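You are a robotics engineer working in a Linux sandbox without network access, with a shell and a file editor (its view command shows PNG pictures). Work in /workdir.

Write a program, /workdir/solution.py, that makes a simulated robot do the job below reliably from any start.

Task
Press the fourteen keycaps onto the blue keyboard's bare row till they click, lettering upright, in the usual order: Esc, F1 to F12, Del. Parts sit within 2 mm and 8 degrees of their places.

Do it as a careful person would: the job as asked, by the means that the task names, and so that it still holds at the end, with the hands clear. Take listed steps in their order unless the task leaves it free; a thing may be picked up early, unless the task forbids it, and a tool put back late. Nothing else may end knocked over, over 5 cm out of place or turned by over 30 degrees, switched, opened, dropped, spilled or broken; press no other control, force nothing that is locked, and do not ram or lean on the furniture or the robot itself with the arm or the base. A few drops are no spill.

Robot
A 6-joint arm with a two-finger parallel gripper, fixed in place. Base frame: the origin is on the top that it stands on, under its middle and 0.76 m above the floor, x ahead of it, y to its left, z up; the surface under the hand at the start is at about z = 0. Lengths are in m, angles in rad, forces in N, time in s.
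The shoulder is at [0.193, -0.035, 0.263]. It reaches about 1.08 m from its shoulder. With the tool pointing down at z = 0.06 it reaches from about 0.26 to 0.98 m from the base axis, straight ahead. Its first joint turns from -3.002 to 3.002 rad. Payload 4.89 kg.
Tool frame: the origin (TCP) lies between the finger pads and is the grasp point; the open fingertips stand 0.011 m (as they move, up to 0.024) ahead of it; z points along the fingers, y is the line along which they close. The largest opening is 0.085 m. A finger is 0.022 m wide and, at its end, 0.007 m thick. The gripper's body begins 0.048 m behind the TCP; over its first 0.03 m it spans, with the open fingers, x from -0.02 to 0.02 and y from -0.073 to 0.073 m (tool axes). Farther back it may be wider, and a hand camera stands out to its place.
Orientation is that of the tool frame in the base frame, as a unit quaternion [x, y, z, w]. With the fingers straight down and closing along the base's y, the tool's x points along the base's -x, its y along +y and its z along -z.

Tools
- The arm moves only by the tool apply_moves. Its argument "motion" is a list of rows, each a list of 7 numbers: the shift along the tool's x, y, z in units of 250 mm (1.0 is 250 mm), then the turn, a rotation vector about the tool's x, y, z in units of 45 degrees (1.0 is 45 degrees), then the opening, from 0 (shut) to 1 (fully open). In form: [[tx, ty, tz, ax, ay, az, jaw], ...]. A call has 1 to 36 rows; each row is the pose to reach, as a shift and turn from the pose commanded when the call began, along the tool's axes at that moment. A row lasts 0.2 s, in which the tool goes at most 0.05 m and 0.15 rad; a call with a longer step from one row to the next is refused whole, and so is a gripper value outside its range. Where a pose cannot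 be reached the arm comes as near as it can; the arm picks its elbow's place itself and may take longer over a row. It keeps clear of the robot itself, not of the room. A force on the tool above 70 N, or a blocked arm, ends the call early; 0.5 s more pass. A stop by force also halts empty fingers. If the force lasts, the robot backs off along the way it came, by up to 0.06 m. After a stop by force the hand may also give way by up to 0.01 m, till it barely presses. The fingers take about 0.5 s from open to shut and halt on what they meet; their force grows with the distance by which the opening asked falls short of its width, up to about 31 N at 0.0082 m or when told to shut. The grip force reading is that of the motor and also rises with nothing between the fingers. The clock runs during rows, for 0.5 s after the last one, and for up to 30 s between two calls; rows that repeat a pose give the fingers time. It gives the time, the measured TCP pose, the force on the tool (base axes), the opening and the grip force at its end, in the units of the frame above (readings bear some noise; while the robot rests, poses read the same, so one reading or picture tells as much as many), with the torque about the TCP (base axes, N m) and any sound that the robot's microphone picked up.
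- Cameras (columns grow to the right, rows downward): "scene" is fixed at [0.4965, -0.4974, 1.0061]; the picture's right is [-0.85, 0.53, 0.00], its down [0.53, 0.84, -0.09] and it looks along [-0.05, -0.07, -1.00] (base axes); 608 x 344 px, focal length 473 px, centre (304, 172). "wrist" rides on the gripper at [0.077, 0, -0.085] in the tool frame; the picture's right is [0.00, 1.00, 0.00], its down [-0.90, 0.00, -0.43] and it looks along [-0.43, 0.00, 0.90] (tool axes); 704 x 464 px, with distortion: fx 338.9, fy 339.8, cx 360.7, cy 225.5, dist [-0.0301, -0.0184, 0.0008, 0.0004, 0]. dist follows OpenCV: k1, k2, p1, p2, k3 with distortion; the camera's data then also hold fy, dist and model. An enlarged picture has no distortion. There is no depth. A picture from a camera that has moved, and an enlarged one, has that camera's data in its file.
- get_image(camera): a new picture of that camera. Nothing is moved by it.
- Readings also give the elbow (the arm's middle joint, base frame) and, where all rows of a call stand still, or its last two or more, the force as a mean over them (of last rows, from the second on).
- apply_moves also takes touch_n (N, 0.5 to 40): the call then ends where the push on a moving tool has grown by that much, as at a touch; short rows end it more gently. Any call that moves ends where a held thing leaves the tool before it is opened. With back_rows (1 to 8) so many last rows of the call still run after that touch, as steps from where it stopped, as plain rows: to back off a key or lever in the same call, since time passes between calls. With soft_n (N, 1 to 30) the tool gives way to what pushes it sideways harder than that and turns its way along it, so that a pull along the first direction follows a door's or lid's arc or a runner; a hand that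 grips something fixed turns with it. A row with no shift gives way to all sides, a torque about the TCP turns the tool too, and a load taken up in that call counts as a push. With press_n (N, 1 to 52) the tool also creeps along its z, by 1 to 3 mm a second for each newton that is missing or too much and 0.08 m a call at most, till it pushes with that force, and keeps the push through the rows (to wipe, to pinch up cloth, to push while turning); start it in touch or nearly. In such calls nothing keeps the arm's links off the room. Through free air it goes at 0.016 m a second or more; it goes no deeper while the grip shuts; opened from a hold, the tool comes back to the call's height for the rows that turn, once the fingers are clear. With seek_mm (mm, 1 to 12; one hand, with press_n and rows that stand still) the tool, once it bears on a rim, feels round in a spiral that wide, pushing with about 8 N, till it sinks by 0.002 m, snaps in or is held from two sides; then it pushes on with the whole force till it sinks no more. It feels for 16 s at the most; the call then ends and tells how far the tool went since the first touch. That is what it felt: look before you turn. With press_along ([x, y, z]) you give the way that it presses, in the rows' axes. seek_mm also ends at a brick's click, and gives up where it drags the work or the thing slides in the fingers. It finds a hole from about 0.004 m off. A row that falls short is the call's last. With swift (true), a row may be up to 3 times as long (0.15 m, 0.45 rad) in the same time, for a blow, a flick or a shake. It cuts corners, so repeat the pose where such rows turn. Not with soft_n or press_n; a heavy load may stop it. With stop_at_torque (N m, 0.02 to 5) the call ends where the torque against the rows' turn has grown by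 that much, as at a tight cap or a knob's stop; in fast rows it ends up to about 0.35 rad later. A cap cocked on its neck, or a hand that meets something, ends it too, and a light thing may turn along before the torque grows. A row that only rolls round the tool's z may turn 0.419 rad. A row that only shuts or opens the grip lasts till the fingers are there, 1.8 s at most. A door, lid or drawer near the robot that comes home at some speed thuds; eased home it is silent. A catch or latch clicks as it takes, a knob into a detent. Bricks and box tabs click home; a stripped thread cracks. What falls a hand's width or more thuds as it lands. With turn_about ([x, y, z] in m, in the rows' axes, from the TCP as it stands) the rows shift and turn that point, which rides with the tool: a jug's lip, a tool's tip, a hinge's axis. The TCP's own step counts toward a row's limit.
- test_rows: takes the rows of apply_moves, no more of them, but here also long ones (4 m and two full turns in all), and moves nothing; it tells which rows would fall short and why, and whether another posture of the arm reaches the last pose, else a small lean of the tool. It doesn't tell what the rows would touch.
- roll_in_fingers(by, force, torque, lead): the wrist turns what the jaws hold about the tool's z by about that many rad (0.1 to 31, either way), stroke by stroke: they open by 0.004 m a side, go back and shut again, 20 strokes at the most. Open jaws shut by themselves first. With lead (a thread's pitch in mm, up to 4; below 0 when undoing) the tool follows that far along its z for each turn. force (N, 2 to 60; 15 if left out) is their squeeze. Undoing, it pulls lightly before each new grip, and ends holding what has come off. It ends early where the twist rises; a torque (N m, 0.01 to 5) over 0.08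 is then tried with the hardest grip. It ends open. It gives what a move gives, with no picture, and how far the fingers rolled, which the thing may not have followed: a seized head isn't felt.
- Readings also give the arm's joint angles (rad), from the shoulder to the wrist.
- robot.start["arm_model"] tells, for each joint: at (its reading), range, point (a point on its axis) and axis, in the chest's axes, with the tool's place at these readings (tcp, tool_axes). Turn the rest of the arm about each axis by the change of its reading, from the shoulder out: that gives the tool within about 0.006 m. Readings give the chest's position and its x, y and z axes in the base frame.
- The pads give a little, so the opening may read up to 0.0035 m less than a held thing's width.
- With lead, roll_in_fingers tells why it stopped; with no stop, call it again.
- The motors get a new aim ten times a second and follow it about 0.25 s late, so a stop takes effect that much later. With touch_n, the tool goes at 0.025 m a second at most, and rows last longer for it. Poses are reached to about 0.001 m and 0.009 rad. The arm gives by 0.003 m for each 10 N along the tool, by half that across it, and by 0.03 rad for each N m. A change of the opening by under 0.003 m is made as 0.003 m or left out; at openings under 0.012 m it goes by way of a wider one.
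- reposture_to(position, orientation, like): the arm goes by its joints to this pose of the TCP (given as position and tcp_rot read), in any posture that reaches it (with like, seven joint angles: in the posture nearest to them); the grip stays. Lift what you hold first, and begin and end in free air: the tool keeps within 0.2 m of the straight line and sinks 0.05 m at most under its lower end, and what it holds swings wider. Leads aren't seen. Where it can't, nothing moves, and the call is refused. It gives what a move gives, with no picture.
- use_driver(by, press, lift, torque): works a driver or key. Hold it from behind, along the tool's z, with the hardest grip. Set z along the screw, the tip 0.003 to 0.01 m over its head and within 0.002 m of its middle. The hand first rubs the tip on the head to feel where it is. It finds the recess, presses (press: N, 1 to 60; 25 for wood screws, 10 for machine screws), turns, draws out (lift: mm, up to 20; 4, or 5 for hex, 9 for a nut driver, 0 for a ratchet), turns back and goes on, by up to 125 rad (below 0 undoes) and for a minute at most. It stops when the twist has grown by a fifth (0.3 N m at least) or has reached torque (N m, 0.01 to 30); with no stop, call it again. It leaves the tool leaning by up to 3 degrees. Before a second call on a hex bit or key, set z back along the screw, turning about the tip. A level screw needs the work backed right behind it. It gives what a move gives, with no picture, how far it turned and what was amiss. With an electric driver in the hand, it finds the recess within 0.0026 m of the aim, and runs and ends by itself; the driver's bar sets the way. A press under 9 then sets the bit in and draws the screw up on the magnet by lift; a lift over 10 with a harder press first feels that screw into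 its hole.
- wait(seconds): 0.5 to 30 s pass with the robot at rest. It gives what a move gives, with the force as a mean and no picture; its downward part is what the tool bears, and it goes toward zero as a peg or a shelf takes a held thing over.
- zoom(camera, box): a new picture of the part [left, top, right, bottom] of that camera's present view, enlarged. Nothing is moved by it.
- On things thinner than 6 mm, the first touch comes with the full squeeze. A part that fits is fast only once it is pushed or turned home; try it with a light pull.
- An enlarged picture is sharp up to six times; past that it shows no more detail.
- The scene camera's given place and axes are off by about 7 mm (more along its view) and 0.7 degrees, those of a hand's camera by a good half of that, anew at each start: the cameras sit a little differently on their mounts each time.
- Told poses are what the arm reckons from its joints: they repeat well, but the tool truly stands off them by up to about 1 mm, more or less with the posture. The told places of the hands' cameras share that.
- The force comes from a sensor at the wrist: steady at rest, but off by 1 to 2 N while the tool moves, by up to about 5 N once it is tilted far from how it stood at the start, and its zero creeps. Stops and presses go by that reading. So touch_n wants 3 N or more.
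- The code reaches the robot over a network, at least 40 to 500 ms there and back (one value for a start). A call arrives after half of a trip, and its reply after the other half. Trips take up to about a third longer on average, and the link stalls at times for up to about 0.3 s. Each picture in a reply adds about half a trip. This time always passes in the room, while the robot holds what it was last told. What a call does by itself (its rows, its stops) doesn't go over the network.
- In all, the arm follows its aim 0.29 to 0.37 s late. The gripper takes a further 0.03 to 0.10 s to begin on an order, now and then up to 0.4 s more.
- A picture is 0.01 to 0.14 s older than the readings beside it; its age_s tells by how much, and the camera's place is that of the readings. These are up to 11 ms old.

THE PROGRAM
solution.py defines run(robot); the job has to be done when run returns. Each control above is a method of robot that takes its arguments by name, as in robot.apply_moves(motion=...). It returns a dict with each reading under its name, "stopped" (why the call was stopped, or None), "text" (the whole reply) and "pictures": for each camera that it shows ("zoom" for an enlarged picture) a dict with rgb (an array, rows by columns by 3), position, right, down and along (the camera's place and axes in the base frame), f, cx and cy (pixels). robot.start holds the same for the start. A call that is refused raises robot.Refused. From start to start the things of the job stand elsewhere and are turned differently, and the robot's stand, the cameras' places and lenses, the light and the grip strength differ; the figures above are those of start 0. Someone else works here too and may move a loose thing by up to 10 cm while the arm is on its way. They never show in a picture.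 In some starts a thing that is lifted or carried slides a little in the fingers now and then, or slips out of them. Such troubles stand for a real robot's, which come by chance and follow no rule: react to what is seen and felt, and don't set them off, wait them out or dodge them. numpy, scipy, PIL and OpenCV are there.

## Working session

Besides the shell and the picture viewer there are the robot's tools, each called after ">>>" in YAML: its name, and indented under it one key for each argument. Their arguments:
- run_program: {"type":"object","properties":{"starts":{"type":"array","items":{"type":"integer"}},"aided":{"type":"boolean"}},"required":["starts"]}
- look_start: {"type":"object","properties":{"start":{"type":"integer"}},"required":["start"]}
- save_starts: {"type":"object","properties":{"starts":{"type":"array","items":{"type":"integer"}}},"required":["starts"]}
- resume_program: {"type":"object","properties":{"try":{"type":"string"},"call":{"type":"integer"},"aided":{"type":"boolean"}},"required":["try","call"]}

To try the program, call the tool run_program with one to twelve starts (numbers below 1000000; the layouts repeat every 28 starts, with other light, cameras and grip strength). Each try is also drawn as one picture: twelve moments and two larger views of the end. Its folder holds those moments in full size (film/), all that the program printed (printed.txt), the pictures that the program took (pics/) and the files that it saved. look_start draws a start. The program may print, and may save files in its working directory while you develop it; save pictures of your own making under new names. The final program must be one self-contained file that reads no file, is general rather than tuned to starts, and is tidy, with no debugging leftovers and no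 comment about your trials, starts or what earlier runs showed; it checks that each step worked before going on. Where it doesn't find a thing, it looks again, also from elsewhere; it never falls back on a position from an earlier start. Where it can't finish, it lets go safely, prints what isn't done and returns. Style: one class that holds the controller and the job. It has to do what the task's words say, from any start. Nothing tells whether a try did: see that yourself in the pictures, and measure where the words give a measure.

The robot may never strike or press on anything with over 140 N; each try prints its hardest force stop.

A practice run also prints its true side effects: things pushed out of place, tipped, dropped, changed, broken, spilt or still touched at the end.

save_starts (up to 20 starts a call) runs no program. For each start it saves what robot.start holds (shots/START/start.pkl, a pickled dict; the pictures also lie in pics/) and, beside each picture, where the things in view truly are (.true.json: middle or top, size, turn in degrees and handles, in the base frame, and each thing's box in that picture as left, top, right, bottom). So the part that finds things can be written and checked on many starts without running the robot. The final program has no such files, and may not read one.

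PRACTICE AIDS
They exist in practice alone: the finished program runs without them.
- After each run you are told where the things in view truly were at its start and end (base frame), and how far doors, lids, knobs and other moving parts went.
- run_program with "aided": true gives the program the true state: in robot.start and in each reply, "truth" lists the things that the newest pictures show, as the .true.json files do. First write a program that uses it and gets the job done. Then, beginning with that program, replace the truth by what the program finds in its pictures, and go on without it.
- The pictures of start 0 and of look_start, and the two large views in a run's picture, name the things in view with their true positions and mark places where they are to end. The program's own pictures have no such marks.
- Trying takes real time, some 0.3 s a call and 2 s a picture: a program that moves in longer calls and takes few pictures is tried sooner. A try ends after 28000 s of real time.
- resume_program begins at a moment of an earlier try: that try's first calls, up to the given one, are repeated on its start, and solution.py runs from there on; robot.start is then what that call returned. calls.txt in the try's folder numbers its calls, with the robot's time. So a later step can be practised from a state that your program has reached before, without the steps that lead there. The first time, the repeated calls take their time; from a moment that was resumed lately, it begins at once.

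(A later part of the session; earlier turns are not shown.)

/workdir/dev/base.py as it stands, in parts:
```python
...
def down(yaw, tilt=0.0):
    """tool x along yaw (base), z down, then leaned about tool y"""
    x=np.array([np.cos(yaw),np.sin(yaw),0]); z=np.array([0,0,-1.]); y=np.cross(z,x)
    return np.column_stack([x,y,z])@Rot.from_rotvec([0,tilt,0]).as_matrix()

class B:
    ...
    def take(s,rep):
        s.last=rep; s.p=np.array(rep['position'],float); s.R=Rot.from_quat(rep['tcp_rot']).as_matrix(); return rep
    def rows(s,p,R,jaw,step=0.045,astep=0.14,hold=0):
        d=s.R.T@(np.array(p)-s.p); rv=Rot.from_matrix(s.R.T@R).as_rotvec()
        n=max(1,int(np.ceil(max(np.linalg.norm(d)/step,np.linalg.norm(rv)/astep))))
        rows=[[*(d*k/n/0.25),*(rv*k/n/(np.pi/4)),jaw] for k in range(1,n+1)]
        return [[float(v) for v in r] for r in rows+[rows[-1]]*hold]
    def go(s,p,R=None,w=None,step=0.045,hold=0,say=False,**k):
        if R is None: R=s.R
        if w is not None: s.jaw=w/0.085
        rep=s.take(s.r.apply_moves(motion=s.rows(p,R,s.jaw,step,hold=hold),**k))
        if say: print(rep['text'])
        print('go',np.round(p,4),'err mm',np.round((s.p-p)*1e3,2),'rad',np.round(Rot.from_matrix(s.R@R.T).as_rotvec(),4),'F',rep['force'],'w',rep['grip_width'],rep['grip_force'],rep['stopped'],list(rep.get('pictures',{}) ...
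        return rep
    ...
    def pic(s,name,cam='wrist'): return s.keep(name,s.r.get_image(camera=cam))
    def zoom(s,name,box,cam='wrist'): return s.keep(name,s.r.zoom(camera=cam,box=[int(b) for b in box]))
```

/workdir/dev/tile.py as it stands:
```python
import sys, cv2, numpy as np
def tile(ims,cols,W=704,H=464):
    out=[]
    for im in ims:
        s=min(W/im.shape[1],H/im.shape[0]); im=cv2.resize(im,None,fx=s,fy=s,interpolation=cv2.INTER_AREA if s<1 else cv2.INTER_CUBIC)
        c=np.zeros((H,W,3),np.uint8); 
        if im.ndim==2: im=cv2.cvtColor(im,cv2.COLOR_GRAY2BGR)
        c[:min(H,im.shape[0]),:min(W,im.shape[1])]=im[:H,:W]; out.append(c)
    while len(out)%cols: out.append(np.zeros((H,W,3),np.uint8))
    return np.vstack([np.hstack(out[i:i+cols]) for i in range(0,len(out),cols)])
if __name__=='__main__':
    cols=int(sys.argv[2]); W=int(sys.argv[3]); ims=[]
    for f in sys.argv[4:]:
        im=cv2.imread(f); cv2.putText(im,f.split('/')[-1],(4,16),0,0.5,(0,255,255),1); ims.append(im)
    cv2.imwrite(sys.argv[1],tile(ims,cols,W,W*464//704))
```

```bash
cd /workdir/runs/006_start2/pics; ls *zoom.png | tr '\n' ' '; Z=($(ls *zoom.png)); python3 /workdir/dev/tile.py /workdir/tmp/a.png 3 600 ${Z[1]} ${Z[3]} ${Z[7]} ${Z[8]} ${Z[9]} ${Z[10]} ${Z[11]} ${Z[14]} ${Z[17]}; head -12 ../printed.txt | cut -c1-200; cat ../calls.txt | head -20
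```

```text
004_zoom.png 008_zoom.png 012_zoom.png 015_zoom.png 019_zoom.png 022_zoom.png 026_zoom.png 029_zoom.png 033_zoom.png 036_zoom.png 040_zoom.png 043_zoom.png 047_zoom.png 050_zoom.png 054_zoom.png 057_zoom.png 074_zoom.png 075_zoom.png go [0.652 0.291 0.197] err mm [ 0.   0.  -0.4] rad [0.002 0.002 0.   ] F [0.2, 0.4, -0.2] w 0.0853 0.1 None [] None t 2.2
go [0.6283 0.3165 0.1618] err mm [ 0.23 -0.35  0.12] rad [-0.0029  0.0034 -0.0023] F [0.6, 0.0, 0.7] w 0.0853 0.0 None [] None t 4.6
go [0.6211 0.3381 0.0911] err mm [-0.16  0.39  0.15] rad [ 0.0031 -0.0079 -0.0023] F [0.7, 0.5, 0.4] w 0.0853 0.1 None [] None t 6.8
go [0.6265 0.2673 0.1618] err mm [ 0.95 -0.17  0.02] rad [-0.0007  0.0019  0.0031] F [0.7, 1.1, -0.7] w 0.0853 0.0 None [] None t 11.1
go [0.6209 0.3345 0.0911] err mm [ 0.06 -0.   -0.05] rad [-0.0007  0.0019  0.0031] F [1.2, 0.5, 0.5] w 0.0853 0.1 None [] None t 13.6
go [0.6757 0.2655 0.1618] err mm [-0.63 -0.65  0.52] rad [ 0.0029 -0.0034 -0.0023] F [0.8, 1.2, 0.3] w 0.0853 0.0 None [] None t 17.8
go [0.6245 0.3344 0.0911] err mm [-0.04  0.32 -0.66] rad [-0.0053 -0.0021 -0.0023] F [0.9, 0.4, 0.5] w 0.0853 0.0 None [] None t 20.3
go [0.63   0.3146 0.1623] err mm [0.14 0.27 1.16] rad [0.0014 0.0044 0.0025] F [0.7, 1.0, -0.2] w 0.0853 0.1 None [] None t 22.9
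go [0.6005 0.3601 0.0843] err mm [ 0.26 -0.01 -1.13] rad [0.0014 0.0044 0.0025] F [0.7, 0.8, 0.2] w 0.0853 0.1 None [] None t 25.4
go [0.6756 0.313  0.1623] err mm [-0.23 -0.54  0.26] rad [-0.0016 -0.0075 -0.0006] F [0.8, 0.7, -0.3] w 0.0853 0.0 None [] None t 29.6
go [0.6467 0.3585 0.0843] err mm [-0.48  0.6  -0.03] rad [0.002  0.0007 0.0002] F [1.3, 0.0, -0.3] w 0.0853 0.0 None [] None t 32.1
{'name': 'keycap', 'centre': [0.41, 0.351, -0.01], 'size': [0.018, 0.018, 0.012], 'yaw': 165.0, 'tilt': 0, 'foot_top_z': [-0.016, -0.004]}
1 2.2 s apply_moves
2 4.6 s apply_moves
3 4.8 s get_image
4 5.2 s zoom
5 6.8 s apply_moves
6 7.1 s get_image
7 7.4 s zoom
8 11.1 s apply_moves
9 11.3 s get_image
10 11.7 s zoom
11 13.6 s apply_moves
12 13.8 s get_image
13 14.1 s zoom
14 17.8 s apply_moves
15 18.0 s get_image
16 18.4 s zoom
17 20.3 s apply_moves
18 20.5 s get_image
19 20.9 s zoom
20 22.9 s apply_moves
```

View /workdir/tmp/a.png

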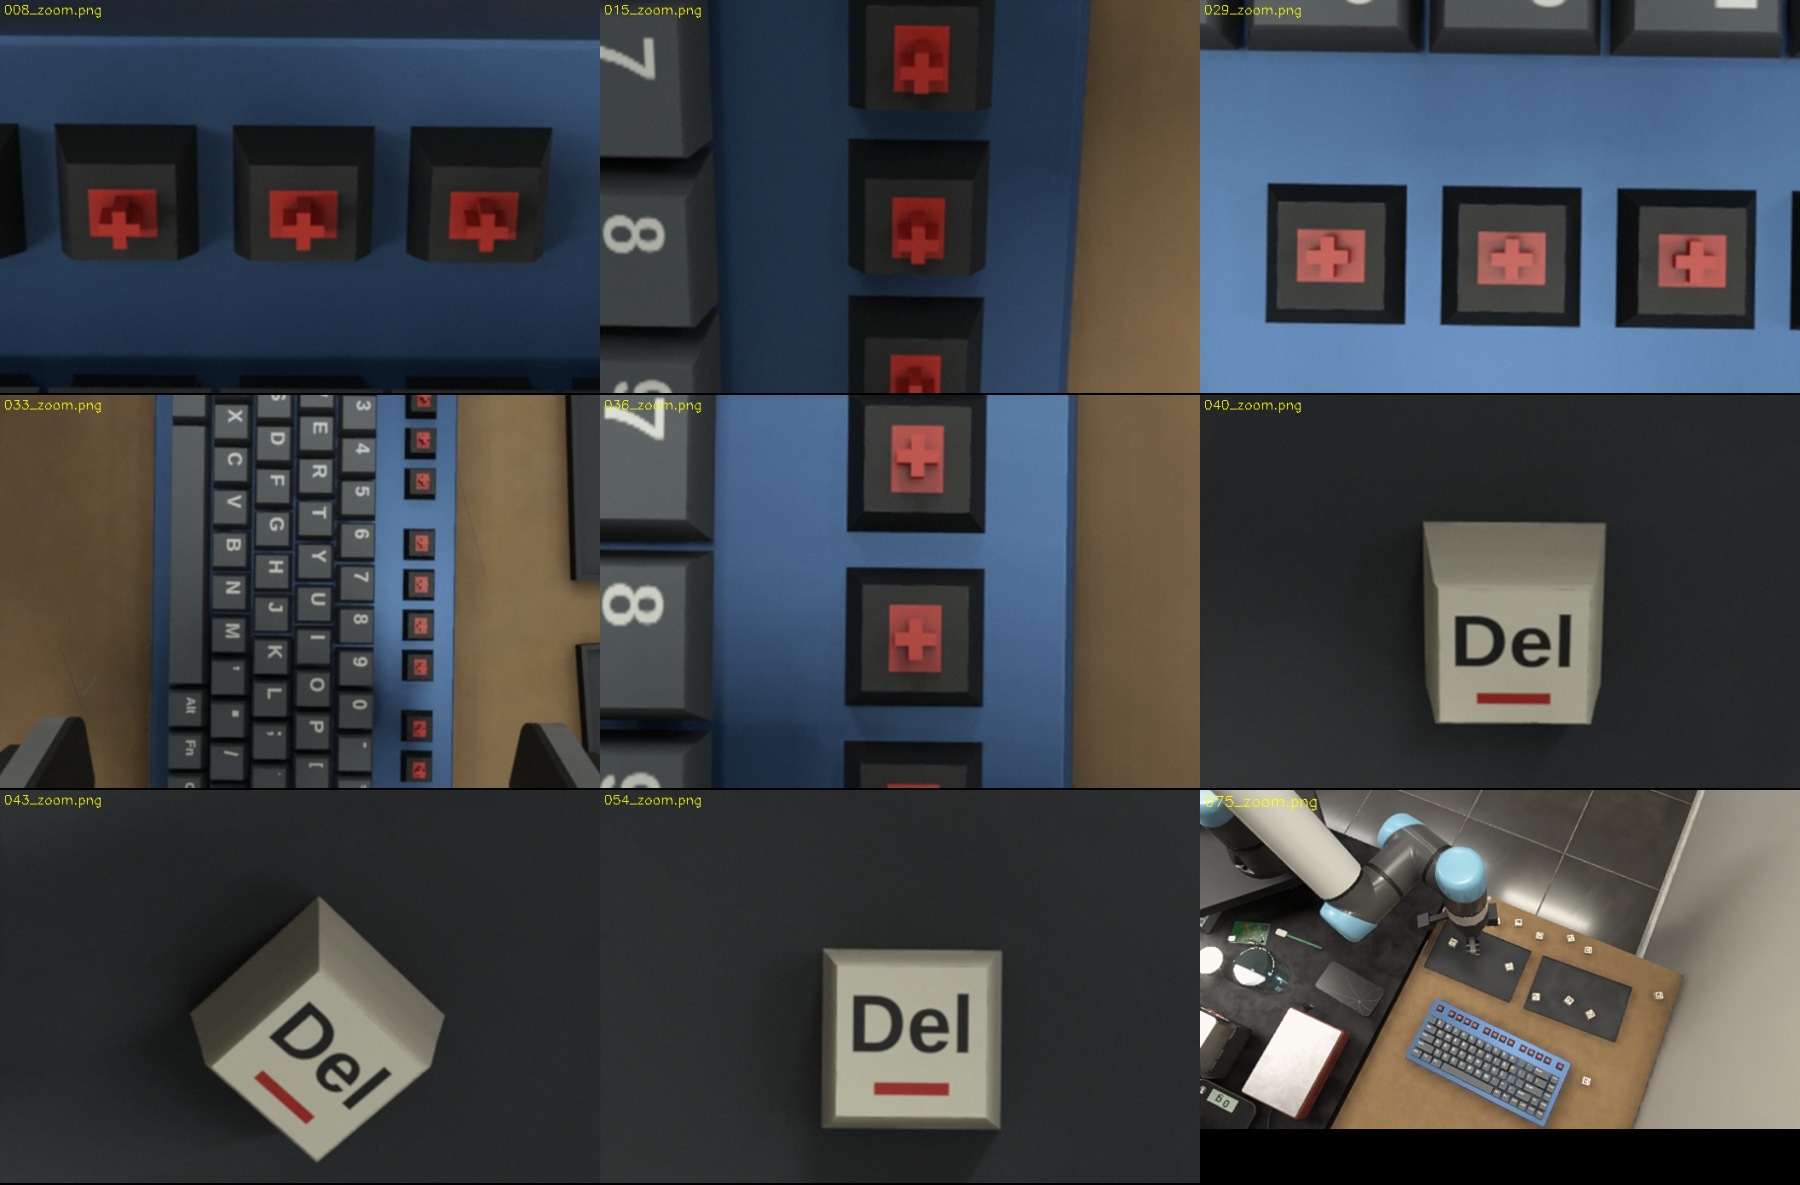

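```bash
cd /workdir; cat > dev/geo.py <<'E'
import pickle, glob, numpy as np, cv2
from types import SimpleNamespace as NS
from scipy.spatial.transform import Rotation as Rot
from scipy.optimize import least_squares
from scipy import ndimage as ndi
def rv(v): return Rot.from_rotvec(v).as_matrix()
def rz(a): return rv([0,0,a])
def mkview(p):
    R=np.column_stack([p['right'],p['down'],p['along']]); u,_,vt=np.linalg.svd(R)
    return NS(img=np.asarray(p['rgb'],np.float32),C=np.array(p['position'],float),R=u@vt,f=np.array([p['f'],p.get('fy',p['f'])]),c=np.array([p['cx'],p['cy']]),dist=p.get('dist'))
def load(f):
    r=pickle.load(open(f,'rb')); return mkview(list(r['pictures'].values())[0])
OFF=[-0.5]
def project(v,P,he=np.zeros(6)):
    q=((np.asarray(P)-v.C)@v.R-he[:3])@rv(he[3:]); xy=q[...,:2]/q[...,2:]
    if v.dist is not None:
        k1,k2,p1,p2,k3=v.dist; x,y=xy[...,0],xy[...,1]; r=x*x+y*y; g=1+r*(k1+r*(k2+r*k3))
        xy=np.stack([x*g+2*p1*x*y+p2*(r+2*x*x),y*g+p1*(r+2*y*y)+2*p2*x*y],-1)
    return xy*v.f+v.c+OFF[0]
def sample(img,px):
    s=px.shape[:-1]; p=px.reshape(1,-1,2).astype(np.float32) if px.ndim==2 else px.astype(np.float32)
    return cv2.remap(img,p[...,0],p[...,1],cv2.INTER_LINEAR,borderMode=cv2.BORDER_REPLICATE).reshape(*s,-1)
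def find_edges(img,px,nrm,reach):
    t=np.arange(-reach-3,reach+3.01,0.5); tan=nrm[:,::-1]*[1,-1]
    prof=np.mean([sample(img,px[:,None]+t[None,:,None]*nrm[:,None]+k*tan[:,None]) for k in(-2,-1,0,1,2)],0)
    g=np.linalg.norm(ndi.gaussian_filter1d(prof,2.0,axis=1,order=1),axis=2)*2
    i=np.argmax(g[:,6:-6],1)+6; r=np.arange(len(px)); a,b,c=g[r,i-1],g[r,i],g[r,i+1]
    ok=(b>=a)&(b>=c)
    d=t[i]+0.25*(a-c)/np.minimum(a-2*b+c,-1e-6)
    return d,b*ok
def frustum(b,t,z0,z1):
    s=np.array([[-1,-1],[1,-1],[1,1],[-1,1]])
    return np.vstack([np.c_[s*np.array(b)/2,[z0]*4],np.c_[s*np.array(t)/2,[z1]*4]])
FACES=[(3,2,1,0),(4,5,6,7),(0,1,5,4),(1,2,6,5),(2,3,7,6),(3,0,4,7)]
EDGES={}
for fi,F in enumerate(FACES):
    for k in range(4): EDGES.setdefault(tuple(sorted((F[k],F[(k+1)%4]))),[]).append(fi)
def visible(V,C):
    f=[]
    for F in FACES:
        n=np.cross(V[F[1]]-V[F[0]],V[F[2]]-V[F[1]]); d=C-V[F[0]]; f.append(n@d/np.linalg.norm(n)/np.linalg.norm(d))
    return np.array(f)
E
cat > dev/ba1.py <<'E'
import sys; sys.path.insert(0,'/workdir/dev')
from geo import *
np.set_printoptions(precision=3,suppress=True,linewidth=150)
D='runs/006_start2/'
U=np.array([-7.5,-6,-5,-4,-3,-1.5,-.5,.5,1.5,3,4,5,6,7.5])*.01905
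vs=[load(f) for f in sorted(glob.glob(D+'*_kb?z.pkl')+glob.glob(D+'*_st?z.pkl')+glob.glob(D+'*_kb?.pkl')+glob.glob(D+'*_st?.pkl'))]
def blobs(v):
    I=v.img; m=(I[...,0]>1.45*I[...,1]+8)&(I[...,0]>1.45*I[...,2]+8)&(I[...,2]>0.75*I[...,1])
    n,l,st,c=cv2.connectedComponentsWithStats(m.astype(np.uint8)); s=v.f[0]/0.25/1e3
    H,W=m.shape
    k=[i for i in range(1,n) if st[i,4]>12*s*s and st[i,0]>0 and st[i,1]>0 and st[i,0]+st[i,2]<W and st[i,1]+st[i,3]<H]; return c[k]
x=np.r_[np.zeros(6),0.652,0.291,0.0045,np.radians(43)]
def stems(x): return np.c_[U,0*U+0.053,0*U]@rz(x[9]).T+x[6:9]
obs=[]
for v in vs:
    b=blobs(v); p=project(v,stems(x)); d=np.linalg.norm(b[:,None]-p[None],axis=2); j=d.argmin(1); ok=d.min(1)<v.f[0]*0.04
    obs.append((b[ok],j[ok]))
def res(x): return np.concatenate([((project(v,stems(x)[j],x[:6])-b)/v.f[0]*200).ravel() for v,(b,j) in zip(vs,obs)])
r=least_squares(res,x,loss='soft_l1',f_scale=0.3,x_scale=1e-3); x=r.x; print([len(o[1]) for o in obs],x[:3]*1e3,np.degrees(x[3:6]),x[6:9]*1e3,np.degrees(x[9]),r.fun.std())
# edge BA : geometry g = plate w,d ; housing base, top, z0, z1 ; gap shifts
g0=np.array([7.2,5.6,15.2,11.6,-6,-0.2,19.05,1.5,1.5,0])*1e-3
vz=[v for v in vs if v.f[0]>1000]; vall=vs
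def model(y,i):
    g=y[10:20]; k=np.array([0,1,2,3,4,5,6,7,8,9,10,11,12,13.]); 
    uu=np.array([-6-g[7]*1e3+0,-6,-5,-4,-3,-1.5,-.5,.5,1.5,3,4,5,6,6+g[7]*1e3])
    uu[:5]-=g[8]*1e3-1.5; uu[9:]+=g[8]*1e3-1.5
    o=np.array([uu[i]*g[6],0.053,0]); H=frustum([g[2]]*2,[g[3]]*2,g[4],g[5]); P=frustum(g[:2],g[:2],-1e-4,0)
    return (np.vstack([H,P[4:]])+o)@rz(y[9]).T+y[6:9]
y=np.r_[x,g0]; y[8]-=0.0007
for it,reach in enumerate([0.8,0.5,0.3,0.3,0.25]):
    O=[]
    for vi,v in enumerate(vall):
        for i in range(14):
            V=model(y,i); px=project(v,V,y[:6]); H,W=v.img.shape[:2]
            if px.min()<8 or px[:,0].max()>W-8 or px[:,1].max()>H-8: continue
            sc=v.f[0]/np.linalg.norm(V[0]-v.C)/1e3
            f=visible(V,v.C); E=[e for e,fs in EDGES.items() if (f[fs[0]]>0)!=(f[fs[1]]>0) or (1 in fs and sc>5 and min(f[fs])>0.15)]+[(8,9),(9,10),(10,11),(11,8)]
            a=np.repeat([e[0] for e in E],5); b=np.repeat([e[1] for e in E],5); t=np.tile(np.linspace(.1,.9,5),len(E))[:,None]
            p=px[a]*(1-t)+px[b]*t; n=(px[b]-px[a])[:,::-1]*[1,-1]; n/=np.linalg.norm(n,axis=1)[:,None]
            d,s=find_edges(v.img,p,n,max(1.5,round(reach*sc))); ok=s>2
            O.append((vi,i,a[ok],b[ok],t[ok],(p+d[:,None]*n)[ok],n[ok],sc))
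    def res(z):
        y=z[:20]; OFF[0]=-0.5+y[19]*1e3; out=[]; M=[model(y,i) for i in range(14)]
        for vi,i,a,b,t,q,n,sc in O:
            P=M[i][a]*(1-t)+M[i][b]*t
            out.append(((project(vall[vi],P+z[20+3*(vi//2):23+3*(vi//2)],y[:6])-q)*n).sum(1)/0.4)
        return np.concatenate(out+[z[20:]/1e-4*3])
    z=np.r_[y,np.zeros(30)] if it==0 else z
    r=least_squares(res,z,loss='cauchy',x_scale=1e-3,max_nfev=8); z=r.x; y=z[:20]
    print(y[:3]*1e3,np.degrees(y[3:6]),y[6:9]*1e3,np.degrees(y[9]),y[10:]*1e3,np.median(abs(r.fun))*0.4)
print(z[20:].reshape(-1,3)*1e3)
np.save('tmp/y2.npy',y)
ims=[]
for v in vz:
    im=v.img[...,::-1].astype(np.uint8).copy()
    for vi,i,a,b,t,q,n,sc in O:
        if vall[vi] is v:
            for p in q: cv2.circle(im,(int(round(p[0])),int(round(p[1]))),1,(0,255,0),-1)
    ims.append(im)
from tile import tile
cv2.imwrite('tmp/a.png',tile(ims[:4],2))
E
time python3 dev/ba1.py
```

```text
[14, 12, 14, 3, 14, 9, 11, 2, 14, 14, 11, 3, 14, 12, 11, 3, 14, 8, 10, 2] [-0.935 -3.233  5.342] [ 0.375  0.176 -0.887] [651.308 292.199   4.531] 43.21208217741801 1.0357318958066326
[-1.028 -3.501  5.576] [ 0.4    0.123 -0.895] [651.303 292.183   4.229] 43.211570176458146 [ 7.51   5.942 14.919 11.289 -5.966 -0.418 19.043  1.495  1.499 -0.652] 0.2232123249006758
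[-1.062 -3.397  5.096] [ 0.417  0.121 -0.864] [651.334 292.191   4.263] 43.17978328484024 [ 7.538  5.952 14.966 11.289 -5.987 -0.502 19.081  1.495  1.498 -0.61 ] 0.21630693917124502
[-1.011 -3.397  5.414] [ 0.429  0.114 -0.851] [651.286 292.178   4.193] 43.166492629920135 [ 7.544  5.964 14.944 11.276 -5.987 -0.525 19.064  1.495  1.498 -0.629] 0.21367849985251894
[-1.01  -3.411  5.514] [ 0.422  0.113 -0.847] [651.294 292.171   4.275] 43.162730062625045 [ 7.535  5.962 14.937 11.27  -5.981 -0.524 19.052  1.495  1.498 -0.628] 0.21377356648268703
[-1.008 -3.407  5.52 ] [ 0.422  0.113 -0.846] [651.294 292.171   4.296] 43.16111816615611 [ 7.535  5.965 14.936 11.269 -5.983 -0.527 19.05   1.495  1.498 -0.629] 0.21364189343559864
[[ 0.02   0.154  0.004]
 [-0.005  0.002 -0.121]
 [ 0.176 -0.032  0.247]
 [-0.016 -0.186  0.01 ]
 [-0.007  0.007  0.313]
 [ 0.002  0.014  0.138]
 [-0.096  0.16  -0.006]
 [ 0.077 -0.022 -0.187]
 [-0.054 -0.015 -0.355]
 [ 0.02   0.027 -0.219]]
real	0m16.700s
user	0m20.103s
sys	0m0.231s
```

```bash
cd /workdir; cat > dev/ba2.py <<'E'
import sys; sys.path.insert(0,'/workdir/dev')
from geo import *
np.set_printoptions(precision=3,suppress=True,linewidth=150)
D='runs/006_start2/'
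he=np.load('tmp/y2.npy')[:6]
fs=sorted(glob.glob(D+'*_cap?z.pkl'))
vs=[load(f) for f in fs]
for f in fs:
    a=load(f); n=int(f.split('/')[-1][:3]); b=load(glob.glob(D+'%03d*'%(n-1))[0]); m=pickle.load(open(glob.glob(D+'%03d*'%(n-2))[0],'rb'))
    R=Rot.from_quat(m['tcp_rot']).as_matrix()
    print((a.C-b.C)*1e3, (b.C-m['position'])@R*1e3, (R.T@b.R).ravel())
def model(y):
    g=y[4:]; V=frustum([g[0]]*2,[g[1]]*2,-g[2],0)
    L=frustum(g[3:5],g[3:5],0,0)[4:]+[0,g[5],0]
    return np.vstack([V,L])@rz(y[3]).T+y[:3]
y=np.array([0.410,0.351,-0.004,np.radians(165),.018,.0144,.012,.007,.001,-.0048]); z=np.r_[y,np.zeros(18)]
for reach in(1.5,1,.5,.3,.3):
    O=[]
    for vi,v in enumerate(vs):
        V=model(y)+z[10+3*vi:13+3*vi]; px=project(v,V,he); sc=v.f[0]/np.linalg.norm(V[0]-v.C)/1e3
        f=visible(V,v.C); E=[e for e,fs in EDGES.items() if (f[fs[0]]>0)!=(f[fs[1]]>0) or (1 in fs and min(f[fs])>0.1)]+([(8,9),(9,10),(10,11),(11,8)] if reach<1 else [])
        a=np.repeat([e[0] for e in E],9); b=np.repeat([e[1] for e in E],9); t=np.tile(np.linspace(.15,.85,9),len(E))[:,None]
        p=px[a]*(1-t)+px[b]*t; n=(px[b]-px[a])[:,::-1]*[1,-1]; n/=np.linalg.norm(n,axis=1)[:,None]
        d,s=find_edges(v.img,p,n,max(1.5,round(reach*sc))); ok=s>2
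        O.append((vi,a[ok],b[ok],t[ok],(p+d[:,None]*n)[ok],n[ok]))
    def res(z):
        M=model(z[:10])
        return np.concatenate([((project(vs[vi],M[a]*(1-t)+M[b]*t+z[10+3*vi:13+3*vi],he)-q)*n).sum(1)/0.4 for vi,a,b,t,q,n in O]+[z[10:]/1e-4])
    r=least_squares(res,z,loss='cauchy',x_scale=1e-3); z=r.x; y=z[:10]
    print(y[:3]*1e3,np.degrees(y[3]),y[4:]*1e3,np.median(abs(r.fun))*.4)
print(z[10:].reshape(-1,3)*1e3)
E
python3 dev/ba2.py; cd runs/006_start2/pics; ls | grep wrist.png | tail -6;  python3 /workdir/dev/tile.py /workdir/tmp/a.png 2 704 $(ls | grep wrist.png | tail -6 | sed -n '1p;4p;6p') 074_zoom.png
```

```text
[ 0.1  0.  -0.1] [ 76.933  -0.313 -84.122] [-0.002 -0.903 -0.43   1.    -0.003  0.    -0.002 -0.43   0.903]
[0. 0. 0.] [ 77.174  -0.015 -84.   ] [-0.001 -0.902 -0.432  1.    -0.001 -0.    -0.    -0.432  0.902]
[ 0.  -0.1  0. ] [ 76.659  -0.309 -84.505] [ 0.001 -0.902 -0.431  1.    -0.     0.002 -0.002 -0.431  0.902]
[0. 0. 0.] [ 76.811   0.019 -84.076] [ 0.001 -0.903 -0.431  1.     0.     0.001 -0.001 -0.431  0.903]
[0. 0. 0.] [ 76.768  -0.542 -84.26 ] [ 0.    -0.903 -0.43   1.    -0.001  0.003 -0.003 -0.43   0.903]
[0. 0. 0.] [ 76.939  -0.308 -83.747] [ 0.    -0.903 -0.43   1.    -0.     0.001 -0.001 -0.43   0.903]
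[410.173 350.67   -5.039] 165.06719027074757 [18.202 14.302 11.664  6.7   17.362 -5.238] 0.33643436075099287
[410.198 350.659  -5.178] 165.0678294497645 [    18.208     14.296     11.645 112808.167 -70578.725 -41356.395] 0.24864967629190923
[410.201 350.663  -5.244] 165.06005133732612 [       18.214        14.295        11.641 -14221637.116 -89858349.308  21104735.437] 0.24498903277429618
[410.202 350.666  -5.266] 165.0522881954696 [1.821e+01 1.429e+01 1.164e+01 2.141e+10 1.217e+10 1.234e+11] 0.2315890677080221
[410.202 350.666  -5.268] 165.05164864666833 [ 1.821e+01  1.429e+01  1.164e+01  4.809e+11 -8.811e+10 -8.513e+10] 0.23560638826052205
[[ 0.034  0.282  0.024]
 [ 0.044 -0.005  1.149]
 [-0.027 -0.134  0.869]
 [-0.037 -0.015  0.152]
 [-0.146  0.014 -0.06 ]
 [ 0.226  0.427 -0.159]]
061_wrist.png
063_wrist.png
066_wrist.png
068_wrist.png
070_wrist.png
073_wrist.png
```

View /workdir/tmp/a.png

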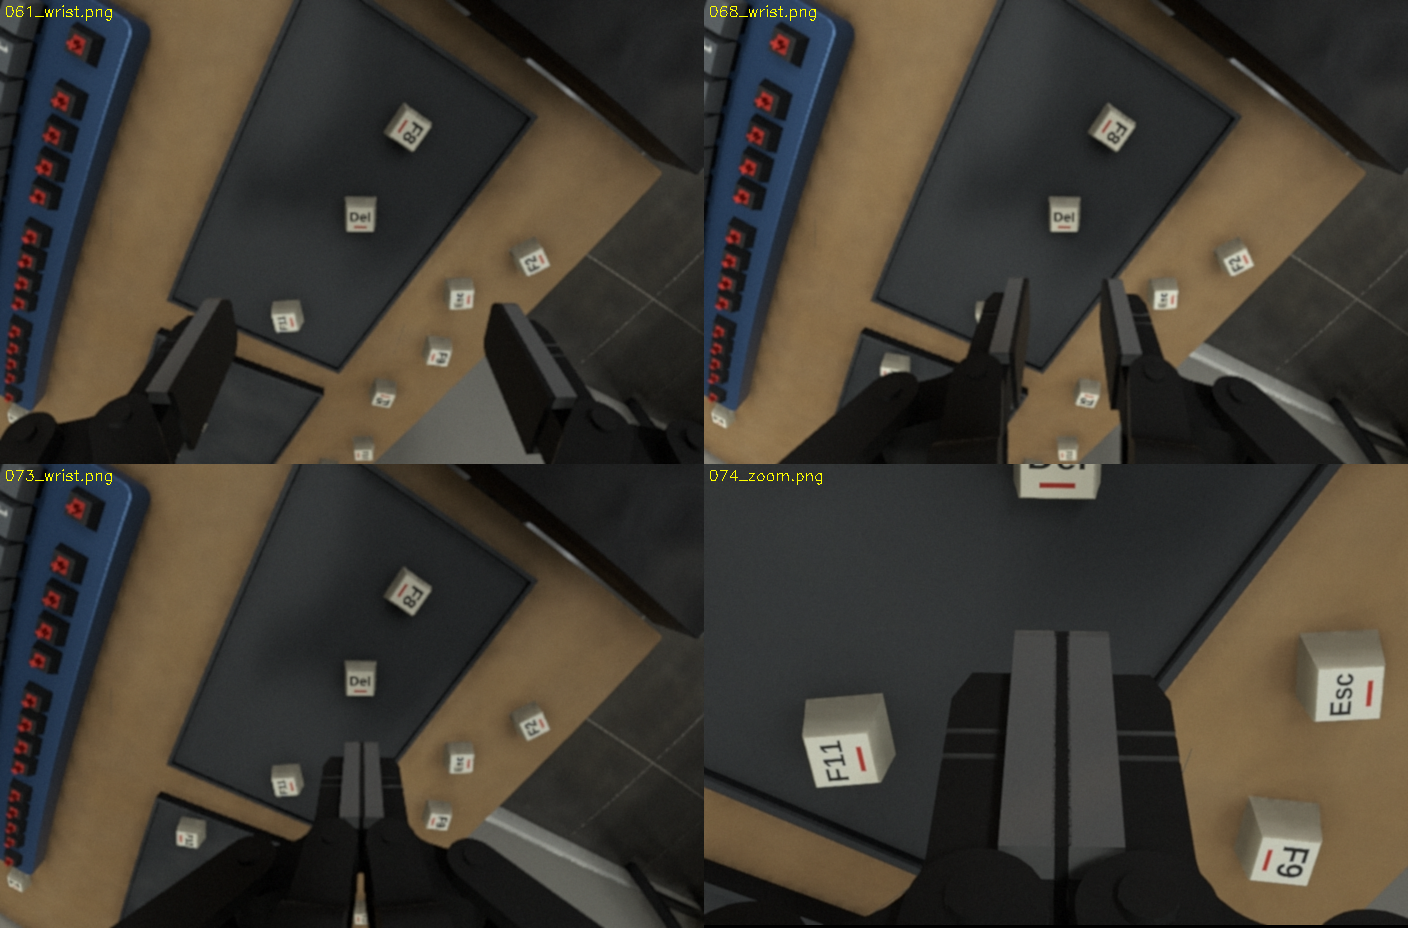

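```bash
cd /workdir; cat > dev/ba3.py <<'E'
import sys; sys.path.insert(0,'/workdir/dev')
from geo import *
from tile import tile
np.set_printoptions(precision=3,suppress=True,linewidth=150)
D='runs/006_start2/'
he=np.load('tmp/y2.npy')[:6]
fs=sorted(glob.glob(D+'*_cap?z.pkl'))
ims=[]
for fn in fs:
  v=load(fn)
  for free in (0,1):
    def model(y):
        g=y[6:]*free+[.0143,.0143,.0116,.0182]; return frustum([.0182,g[3]],g[:2],-g[2],0)@(rv([*y[4:6]*0,0])@rz(y[3])).T+y[:3]
    y=np.array([0.4102,0.3507,-0.005,np.radians(165),0,0,0,0,0,0])
    for reach in(1.5,1,.5,.3,.3):
        V=model(y); px=project(v,V,he); sc=v.f[0]/np.linalg.norm(V[0]-v.C)/1e3
        f=visible(V,v.C); E=[e for e,fs in EDGES.items() if (f[fs[0]]>0)!=(f[fs[1]]>0) or (1 in fs and min(f[fs])>0.1)]
        a=np.repeat([e[0] for e in E],9); b=np.repeat([e[1] for e in E],9); t=np.tile(np.linspace(.15,.85,9),len(E))[:,None]
        p=px[a]*(1-t)+px[b]*t; n=(px[b]-px[a])[:,::-1]*[1,-1]; n/=np.linalg.norm(n,axis=1)[:,None]
        d,s=find_edges(v.img,p,n,max(1.5,round(reach*sc))); q=p+d[:,None]*n
        def res(y):
            M=model(y); return np.r_[((project(v,M[a]*(1-t)+M[b]*t,he)-q)*n).sum(1)/0.4*(s>2),y[4:]/3e-4]
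        r=least_squares(res,y,loss='cauchy',x_scale=1e-3); y=r.x
    print(y[:3]*1e3,np.round(np.degrees(y[3]),2),y[6:]*1e3,np.median(abs(r.fun))*.4, v.C)
    if not free:
      print('   ',dict(zip(E,np.round(np.median(r.fun[:-6].reshape(-1,9),1)*.4,1).tolist())))
      im=cv2.resize(v.img[...,::-1].astype(np.uint8),None,fx=2,fy=2,interpolation=cv2.INTER_CUBIC)
      for pp in p: cv2.circle(im,(int(round(pp[0]*2+.5)),int(round(pp[1]*2+.5))),2,(0,255,0),-1)
      c=px.mean(0).astype(int)*2; ims.append(im[max(0,c[1]-330):c[1]+330,c[0]-330:c[0]+330])
cv2.imwrite('tmp/a.png',tile(ims[:2],2,660,660))
E
python3 dev/ba3.py
```

```text
[410.219 350.891  -5.148] 165.02 [0. 0. 0. 0.] 0.21710998596937703 [0.391 0.279 0.148]
    {(2, 3): 0.3, (1, 2): -0.1, (0, 3): 0.1, (4, 5): 0.1, (5, 6): -0.5, (6, 7): 0.0, (4, 7): 0.3, (1, 5): -0.9, (0, 4): 0.8}
[410.577 353.699 -10.509] 165.08 [0.548 0.433 0.984 0.368] 0.11341981154054848 [0.391 0.279 0.148]
[410.305 350.575  -3.931] 165.01 [0. 0. 0. 0.] 0.27818775571777105 [0.448 0.286 0.147]
    {(2, 3): -0.1, (0, 3): 0.0, (4, 5): -1.2, (5, 6): 0.2, (6, 7): 0.0, (4, 7): -0.6, (0, 4): 0.1, (2, 6): 0.0}
[410.232 350.668  -4.223] 165.08 [ 0.105 -0.084  0.017 -0.044] 0.06977910235004797 [0.448 0.286 0.147]
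[410.109 350.492  -4.259] 165.07 [0. 0. 0. 0.] 0.23212278198470573 [0.346 0.312 0.147]
    {(2, 3): 0.2, (1, 2): -0.0, (4, 5): 0.0, (5, 6): -0.3, (6, 7): -0.2, (4, 7): 0.4, (1, 5): -0.2, (3, 7): 0.4}
[410.104 350.5    -4.243] 165.08 [-0.048 -0.017 -0.007  0.063] 0.08386509011774579 [0.346 0.312 0.147]
[410.042 350.687  -4.875] 164.99 [0. 0. 0. 0.] 0.2785071861444455 [0.338 0.37  0.148]
    {(2, 3): -0.1, (1, 2): 0.1, (0, 1): -0.5, (5, 6): 0.2, (6, 7): -0.9, (4, 7): -0.1, (0, 4): -0.7, (3, 7): 0.9}
[410.61  350.523  -5.997] 164.98 [0.099 0.774 0.324 0.115] 0.10278200537629936 [0.338 0.37  0.148]
[410.055 350.68   -5.329] 165.08 [0. 0. 0. 0.] 0.09927808966527515 [0.409 0.351 0.165]
    {(2, 3): 0.2, (1, 2): 0.1, (0, 1): 0.0, (0, 3): 0.0, (4, 5): -0.0, (5, 6): -0.3, (6, 7): -0.6, (4, 7): -0.0}
[410.055 350.676  -4.438] 165.08 [-0.086 -0.12   0.821  0.006] 0.11330106508500402 [0.409 0.351 0.165]
[410.417 351.052  -5.399] 165.1 [0. 0. 0. 0.] 0.19218073366481453 [0.375 0.22  0.136]
    {(2, 3): -0.0, (1, 2): -0.2, (0, 3): 0.1, (4, 5): 0.0, (6, 7): 0.3, (1, 5): -1.3, (0, 4): 0.8}
[410.454 351.186  -5.551] 165.06 [ 0.647  0.051  0.095 -0.164] 0.1260085640422347 [0.375 0.22  0.136]
```

```bash
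cd /workdir; cat >> dev/base.py <<'E'
    def exact(s,p,R=None,w=None,n=2):
        if R is None: R=s.R
        s.go(p,R,w=w,hold=1)
        for i in range(n):
            if np.linalg.norm(s.p-p)<0.00015: break
            s.go(p,R,hold=1)
    def rel(s,d,w=None,n=1,hold=0,**k):
        if w is not None: s.jaw=w/0.085
        d=s.R.T@np.array(d,float); rows=[[*map(float,d*(i+1)/n/0.25),0,0,0,s.jaw] for i in range(n)]
        rep=s.take(s.r.apply_moves(motion=rows+[rows[-1]]*hold,**k))
        extra={k:v for k,v in rep.items() if k not in('stopped','text','truth','pictures','time','position','tcp_rot','force','ft_torque','grip_width','grip_force','joint angles','elbow','chest position','chest axes','joints allow a turn about the tool\'s z of')}
        print('rel',np.round(s.p*1e3,1),'F',rep['force'],'w',rep['grip_width'],rep['grip_force'],rep['stopped'],extra)
        return rep
E
cat dev/base.py - > solution.py <<'E'

def run(robot):
    b=B(robot)
    cap=np.array([0.41015,0.35068,-0.0045]); cy=np.radians(165.05)
    a=np.radians(43.161); u=np.array([np.cos(a),np.sin(a),0]); v=np.array([-np.sin(a),np.cos(a),0])
    stem=np.array([.651294,.292171,.0043])+v*.053+u*7.5*.01905
    R=down(cy)
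    b.go([0.44,0.33,0.1],R,w=0.018)
    b.go([0.44,0.33,0.02],R)
    b.rel([0,0,-0.02],n=20,touch_n=3); b.rel([0,0,0],hold=2); b.rel([0,0,0.01])
    b.go(cap+[0,0,0.06],R,w=0.03)
    b.exact(cap+[0,0,0.024-0.0076],R)
    b.zoom('pre',[300,250,420,370])
    b.rel([0,0,0],w=0.0,hold=3)
    b.zoom('held',[300,250,420,370])
    b.rel([0,0,0.03],n=2)
    b.zoom('held2',[300,250,420,370])
    b.go(cap+[0,0,0.1],R)
    R=down(a)
    b.go(stem+[0,0,0.1],R)
    b.exact(stem+[0,0,0.024-0.004+0.008],R)
    b.zoom('over',[300,250,420,370]); b.pic('over')
    for i in range(26):
        r=b.rel([0,0,-0.0008],hold=1)
        if i%4==3: b.zoom('down',[300,250,420,370])
        if r['force'][2]>35: break
    b.rel([0,0,0],w=0.023,hold=3)
    b.zoom('rel',[300,250,420,370])
    b.rel([0,0,0.03],n=3)
    b.zoom('after',[300,200,420,320])
E
```

```text
(no output)
```

>>> run_program:
  starts: [2]

```text
start 2: the program ran to its end; ended at 59 s after 46 calls; force stops 0; side effects: none; picture: runs/007_start2/film.png
truly, at the start (base frame, m): blue keyboard middle [0.652, 0.291, -0.003], turned 43.0 degrees; keycap middle [0.361, 0.423, -0.014], turned -100.0 degrees; keycap middle [0.64, 0.536, -0.01], turned -82.0 degrees; keycap middle [0.314, 0.406, -0.014], turned -71.0 degrees; keycap middle [0.595, 0.504, -0.01], turned 28.0 degrees; keycap middle [0.767, 0.47, -0.014], turned 140.0 degrees; keycap middle [0.43, 0.502, -0.014], turned -30.0 degrees; keycap middle [0.657, 0.696, -0.014], turned 164.0 degrees; keycap middle [0.502, 0.593, -0.014], turned 150.0 degrees; keycap middle [0.374, 0.31, -0.01], turned 43.0 degrees; keycap middle [0.382, 0.469, -0.014], turned 68.0 degrees; keycap middle [0.461, 0.567, -0.014], turned 79.0 degrees; keycap middle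 [0.475, 0.41, -0.01], turned -98.0 degrees; keycap middle [0.561, 0.44, -0.01], turned 63.0 degrees; keycap middle [0.41, 0.351, -0.01], turned 165.0 degrees; drying tray middle [0.429, 0.35, -0.016], turned -134.0 degrees
truly, at the end (base frame, m): blue keyboard middle [0.652, 0.291, -0.003], turned 43.0 degrees; keycap middle [0.361, 0.423, -0.014], turned -100.0 degrees; keycap middle [0.64, 0.536, -0.01], turned -82.0 degrees; keycap middle [0.314, 0.406, -0.014], turned -71.0 degrees; keycap middle [0.595, 0.504, -0.01], turned 28.0 degrees; keycap middle [0.767, 0.47, -0.014], turned 140.0 degrees; keycap middle [0.43, 0.502, -0.014], turned -30.0 degrees; keycap middle [0.657, 0.696, -0.014], turned 164.0 degrees; keycap middle [0.502, 0.593, -0.014], turned 150.0 degrees; keycap middle [0.374, 0.31, -0.01], turned 43.0 degrees; keycap middle [0.382, 0.469, -0.014], turned 68.0 degrees; keycap middle [0.461, 0.567, -0.014], turned 79.0 degrees; keycap middle [0.475, 0.41, -0.01], turned -98.0 degrees; keycap middle [0.719, 0.428, 0.01], turned 43.0 degrees; drying tray middle [0.595, 0.528, -0.016], turned -132.0 degrees; drying tray middle [0.429, 0.35, -0.016], turned -134.0 degrees
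ad [0.     0.     0.0082] F [1.2, 0.5, 0.8] w 0.03 0.1 None [] None t 12.3
go [0.4102 0.3507 0.0119] err mm [-0.65 -0.08 -0.2 ] rad [0.     0.     0.0001] F [0.7, 0.0, 0.2] w 0.03 0.1 None [] None t 13.7
go [0.4102 0.3507 0.0119] err mm [ 0.25 -0.38  0.1 ] rad [0.     0.     0.0001] F [0.6, 0.3, 0.4] w 0.03 0.0 None [] None t 15.0
rel [411.  351.3  12. ] F [1.0, 0.5, 0.9] w 0.0164 25.2 None {'mean force': [0.72, 0.46, 0.87]}
rel [410.6 351.1  42. ] F [0.5, 0.4, 0.0] w 0.0164 24.6 None {}
go [0.4102 0.3507 0.0955] err mm [0.15 0.02 0.  ] rad [0.     0.     0.0001] F [0.2, 0.2, -0.6] w 0.0164 25.2 None [] None t 20.7
go [0.7193 0.4286 0.1043] err mm [-0.16 -1.26  0.  ] rad [ 0.      0.     -0.0016] F [-0.2, 0.3, 0.3] w 0.0164 24.9 None [] None t 24.8
go [0.7193 0.4286 0.0323] err mm [-0.26 -0.26  1.9 ] rad [-0.0033  0.003   0.0003] F [-4.7, -4.2, 6.2] w 0.0164 25.1 None [] None t 26.3
go [0.7193 0.4286 0.0323] err mm [-0.56 -0.66  1.  ] rad [-0.0045  0.0004  0.0003] F [-4.7, -4.7, 7.7] w 0.0164 24.8 None [] None t 27.7
go [0.7193 0.4286 0.0323] err mm [-0.36 -0.76  0.9 ] rad [-0.0022  0.0056  0.0003] F [-8.9, -7.2, 11.5] w 0.0164 25.1 None [] None t 29.0
rel [718.9 427.8  33.2] F [-8.7, -7.1, 11.5] w 0.0164 25.0 None {}
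rel [718.6 427.9  32.5] F [-9.5, -7.3, 12.9] w 0.0164 24.4 None {'heard': 'snap'}
rel [718.6 427.9  32.6] F [-9.7, -7.7, 14.4] w 0.0164 24.9 None {}
rel [718.7 427.9  32.6] F [-10.4, -7.7, 16.1] w 0.0164 24.9 None {}
rel [718.7 428.   32.6] F [-10.9, -8.1, 18.3] w 0.0164 24.6 None {}
rel [718.8 428.   32.6] F [-11.7, -8.5, 20.5] w 0.0164 24.8 None {}
rel [718.9 428.1  32.6] F [-11.4, -8.3, 20.2] w 0.0164 25.1 None {}
rel [719.  428.2  32.6] F [-12.2, -8.7, 22.3] w 0.0164 25.0 None {}
rel [719.  428.2  32.6] F [-12.8, -9.1, 24.2] w 0.0164 24.5 None {}
rel [719.1 428.3  32.6] F [-13.8, -9.4, 26.3] w 0.0164 24.7 None {}
rel [719.1 428.3  32.6] F [-14.5, -10.0, 28.6] w 0.0164 24.7 None {}
rel [719.5 428.5  32.5] F [-13.7, -9.1, 27.8] w 0.0164 25.0 None {}
rel [719.6 428.6  32.5] F [-12.9, -10.9, 30.1] w 0.0164 24.3 None {}
rel [719.6 428.6  32.5] F [-12.2, -8.6, 31.1] w 0.0164 24.6 None {}
rel [719.6 428.7  32.4] F [-13.3, -9.1, 33.4] w 0.0164 24.8 None {}
rel [719.7 428.7  32.3] F [-12.8, -9.0, 32.9] w 0.0164 24.4 None {}
rel [719.8 428.8  32.3] F [-13.4, -9.1, 35.2] w 0.0164 24.5 None {}
rel [719.8 428.8  32.4] F [0.5, 0.8, 1.1] w 0.0232 0.1 None {'mean force': [0.47, 0.59, 1.18]}
rel [720.1 429.9  45.9] F [0.8, 0.7, -0.3] w 0.0232 0.1 None {}
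```

```bash
cd /workdir/runs/007_start2; head -12 printed.txt | cut -c1-200; cd pics; python3 /workdir/dev/tile.py /workdir/tmp/a.png 3 600 $(ls *zoom.png | sed -n '1p;3p;4p;5p;9p;10p')
```

```text
go [0.44 0.33 0.1 ] err mm [ 0.3 -0.6 -0.1] rad [ 0.0022  0.0017 -0.0019] F [0.0, 0.5, -0.2] w 0.0181 0.1 None [] None t 2.0
go [0.44 0.33 0.02] err mm [-0.6  0.2 -0.1] rad [-0.002   0.0003 -0.0019] F [0.6, 0.8, 0.1] w 0.0181 0.1 None [] None t 3.4
rel [439.8 330.1   8.3] F [0.7, 0.6, 0.9] w 0.0181 0.0 stopped in row 15: the force on the tool changed by as much as was asked; the commanded pose now lies on the row's line, as far along as the tool
rel [439.8 330.2   8.3] F [0.6, 0.5, 0.7] w 0.0181 0.1 None {'mean force': [0.75, 0.61, 0.64]}
rel [439.4 330.2  18.1] F [0.8, 0.0, 0.2] w 0.0181 0.0 None {}
go [0.4102 0.3507 0.0555] err mm [ 0.25  0.42 -0.2 ] rad [-0.0003 -0.002  -0.0019] F [0.9, 0.6, -0.1] w 0.03 0.1 None [] None t 11.0
go [0.4102 0.3507 0.0119] err mm [ 0.35 -0.38  0.1 ] rad [0.     0.     0.0082] F [1.2, 0.5, 0.8] w 0.03 0.1 None [] None t 12.3
go [0.4102 0.3507 0.0119] err mm [-0.65 -0.08 -0.2 ] rad [0.     0.     0.0001] F [0.7, 0.0, 0.2] w 0.03 0.1 None [] None t 13.7
go [0.4102 0.3507 0.0119] err mm [ 0.25 -0.38  0.1 ] rad [0.     0.     0.0001] F [0.6, 0.3, 0.4] w 0.03 0.0 None [] None t 15.0
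rel [411.  351.3  12. ] F [1.0, 0.5, 0.9] w 0.0164 25.2 None {'mean force': [0.72, 0.46, 0.87]}
rel [410.6 351.1  42. ] F [0.5, 0.4, 0.0] w 0.0164 24.6 None {}
go [0.4102 0.3507 0.0955] err mm [0.15 0.02 0.  ] rad [0.     0.     0.0001] F [0.2, 0.2, -0.6] w 0.0164 25.2 None [] None t 20.7
```

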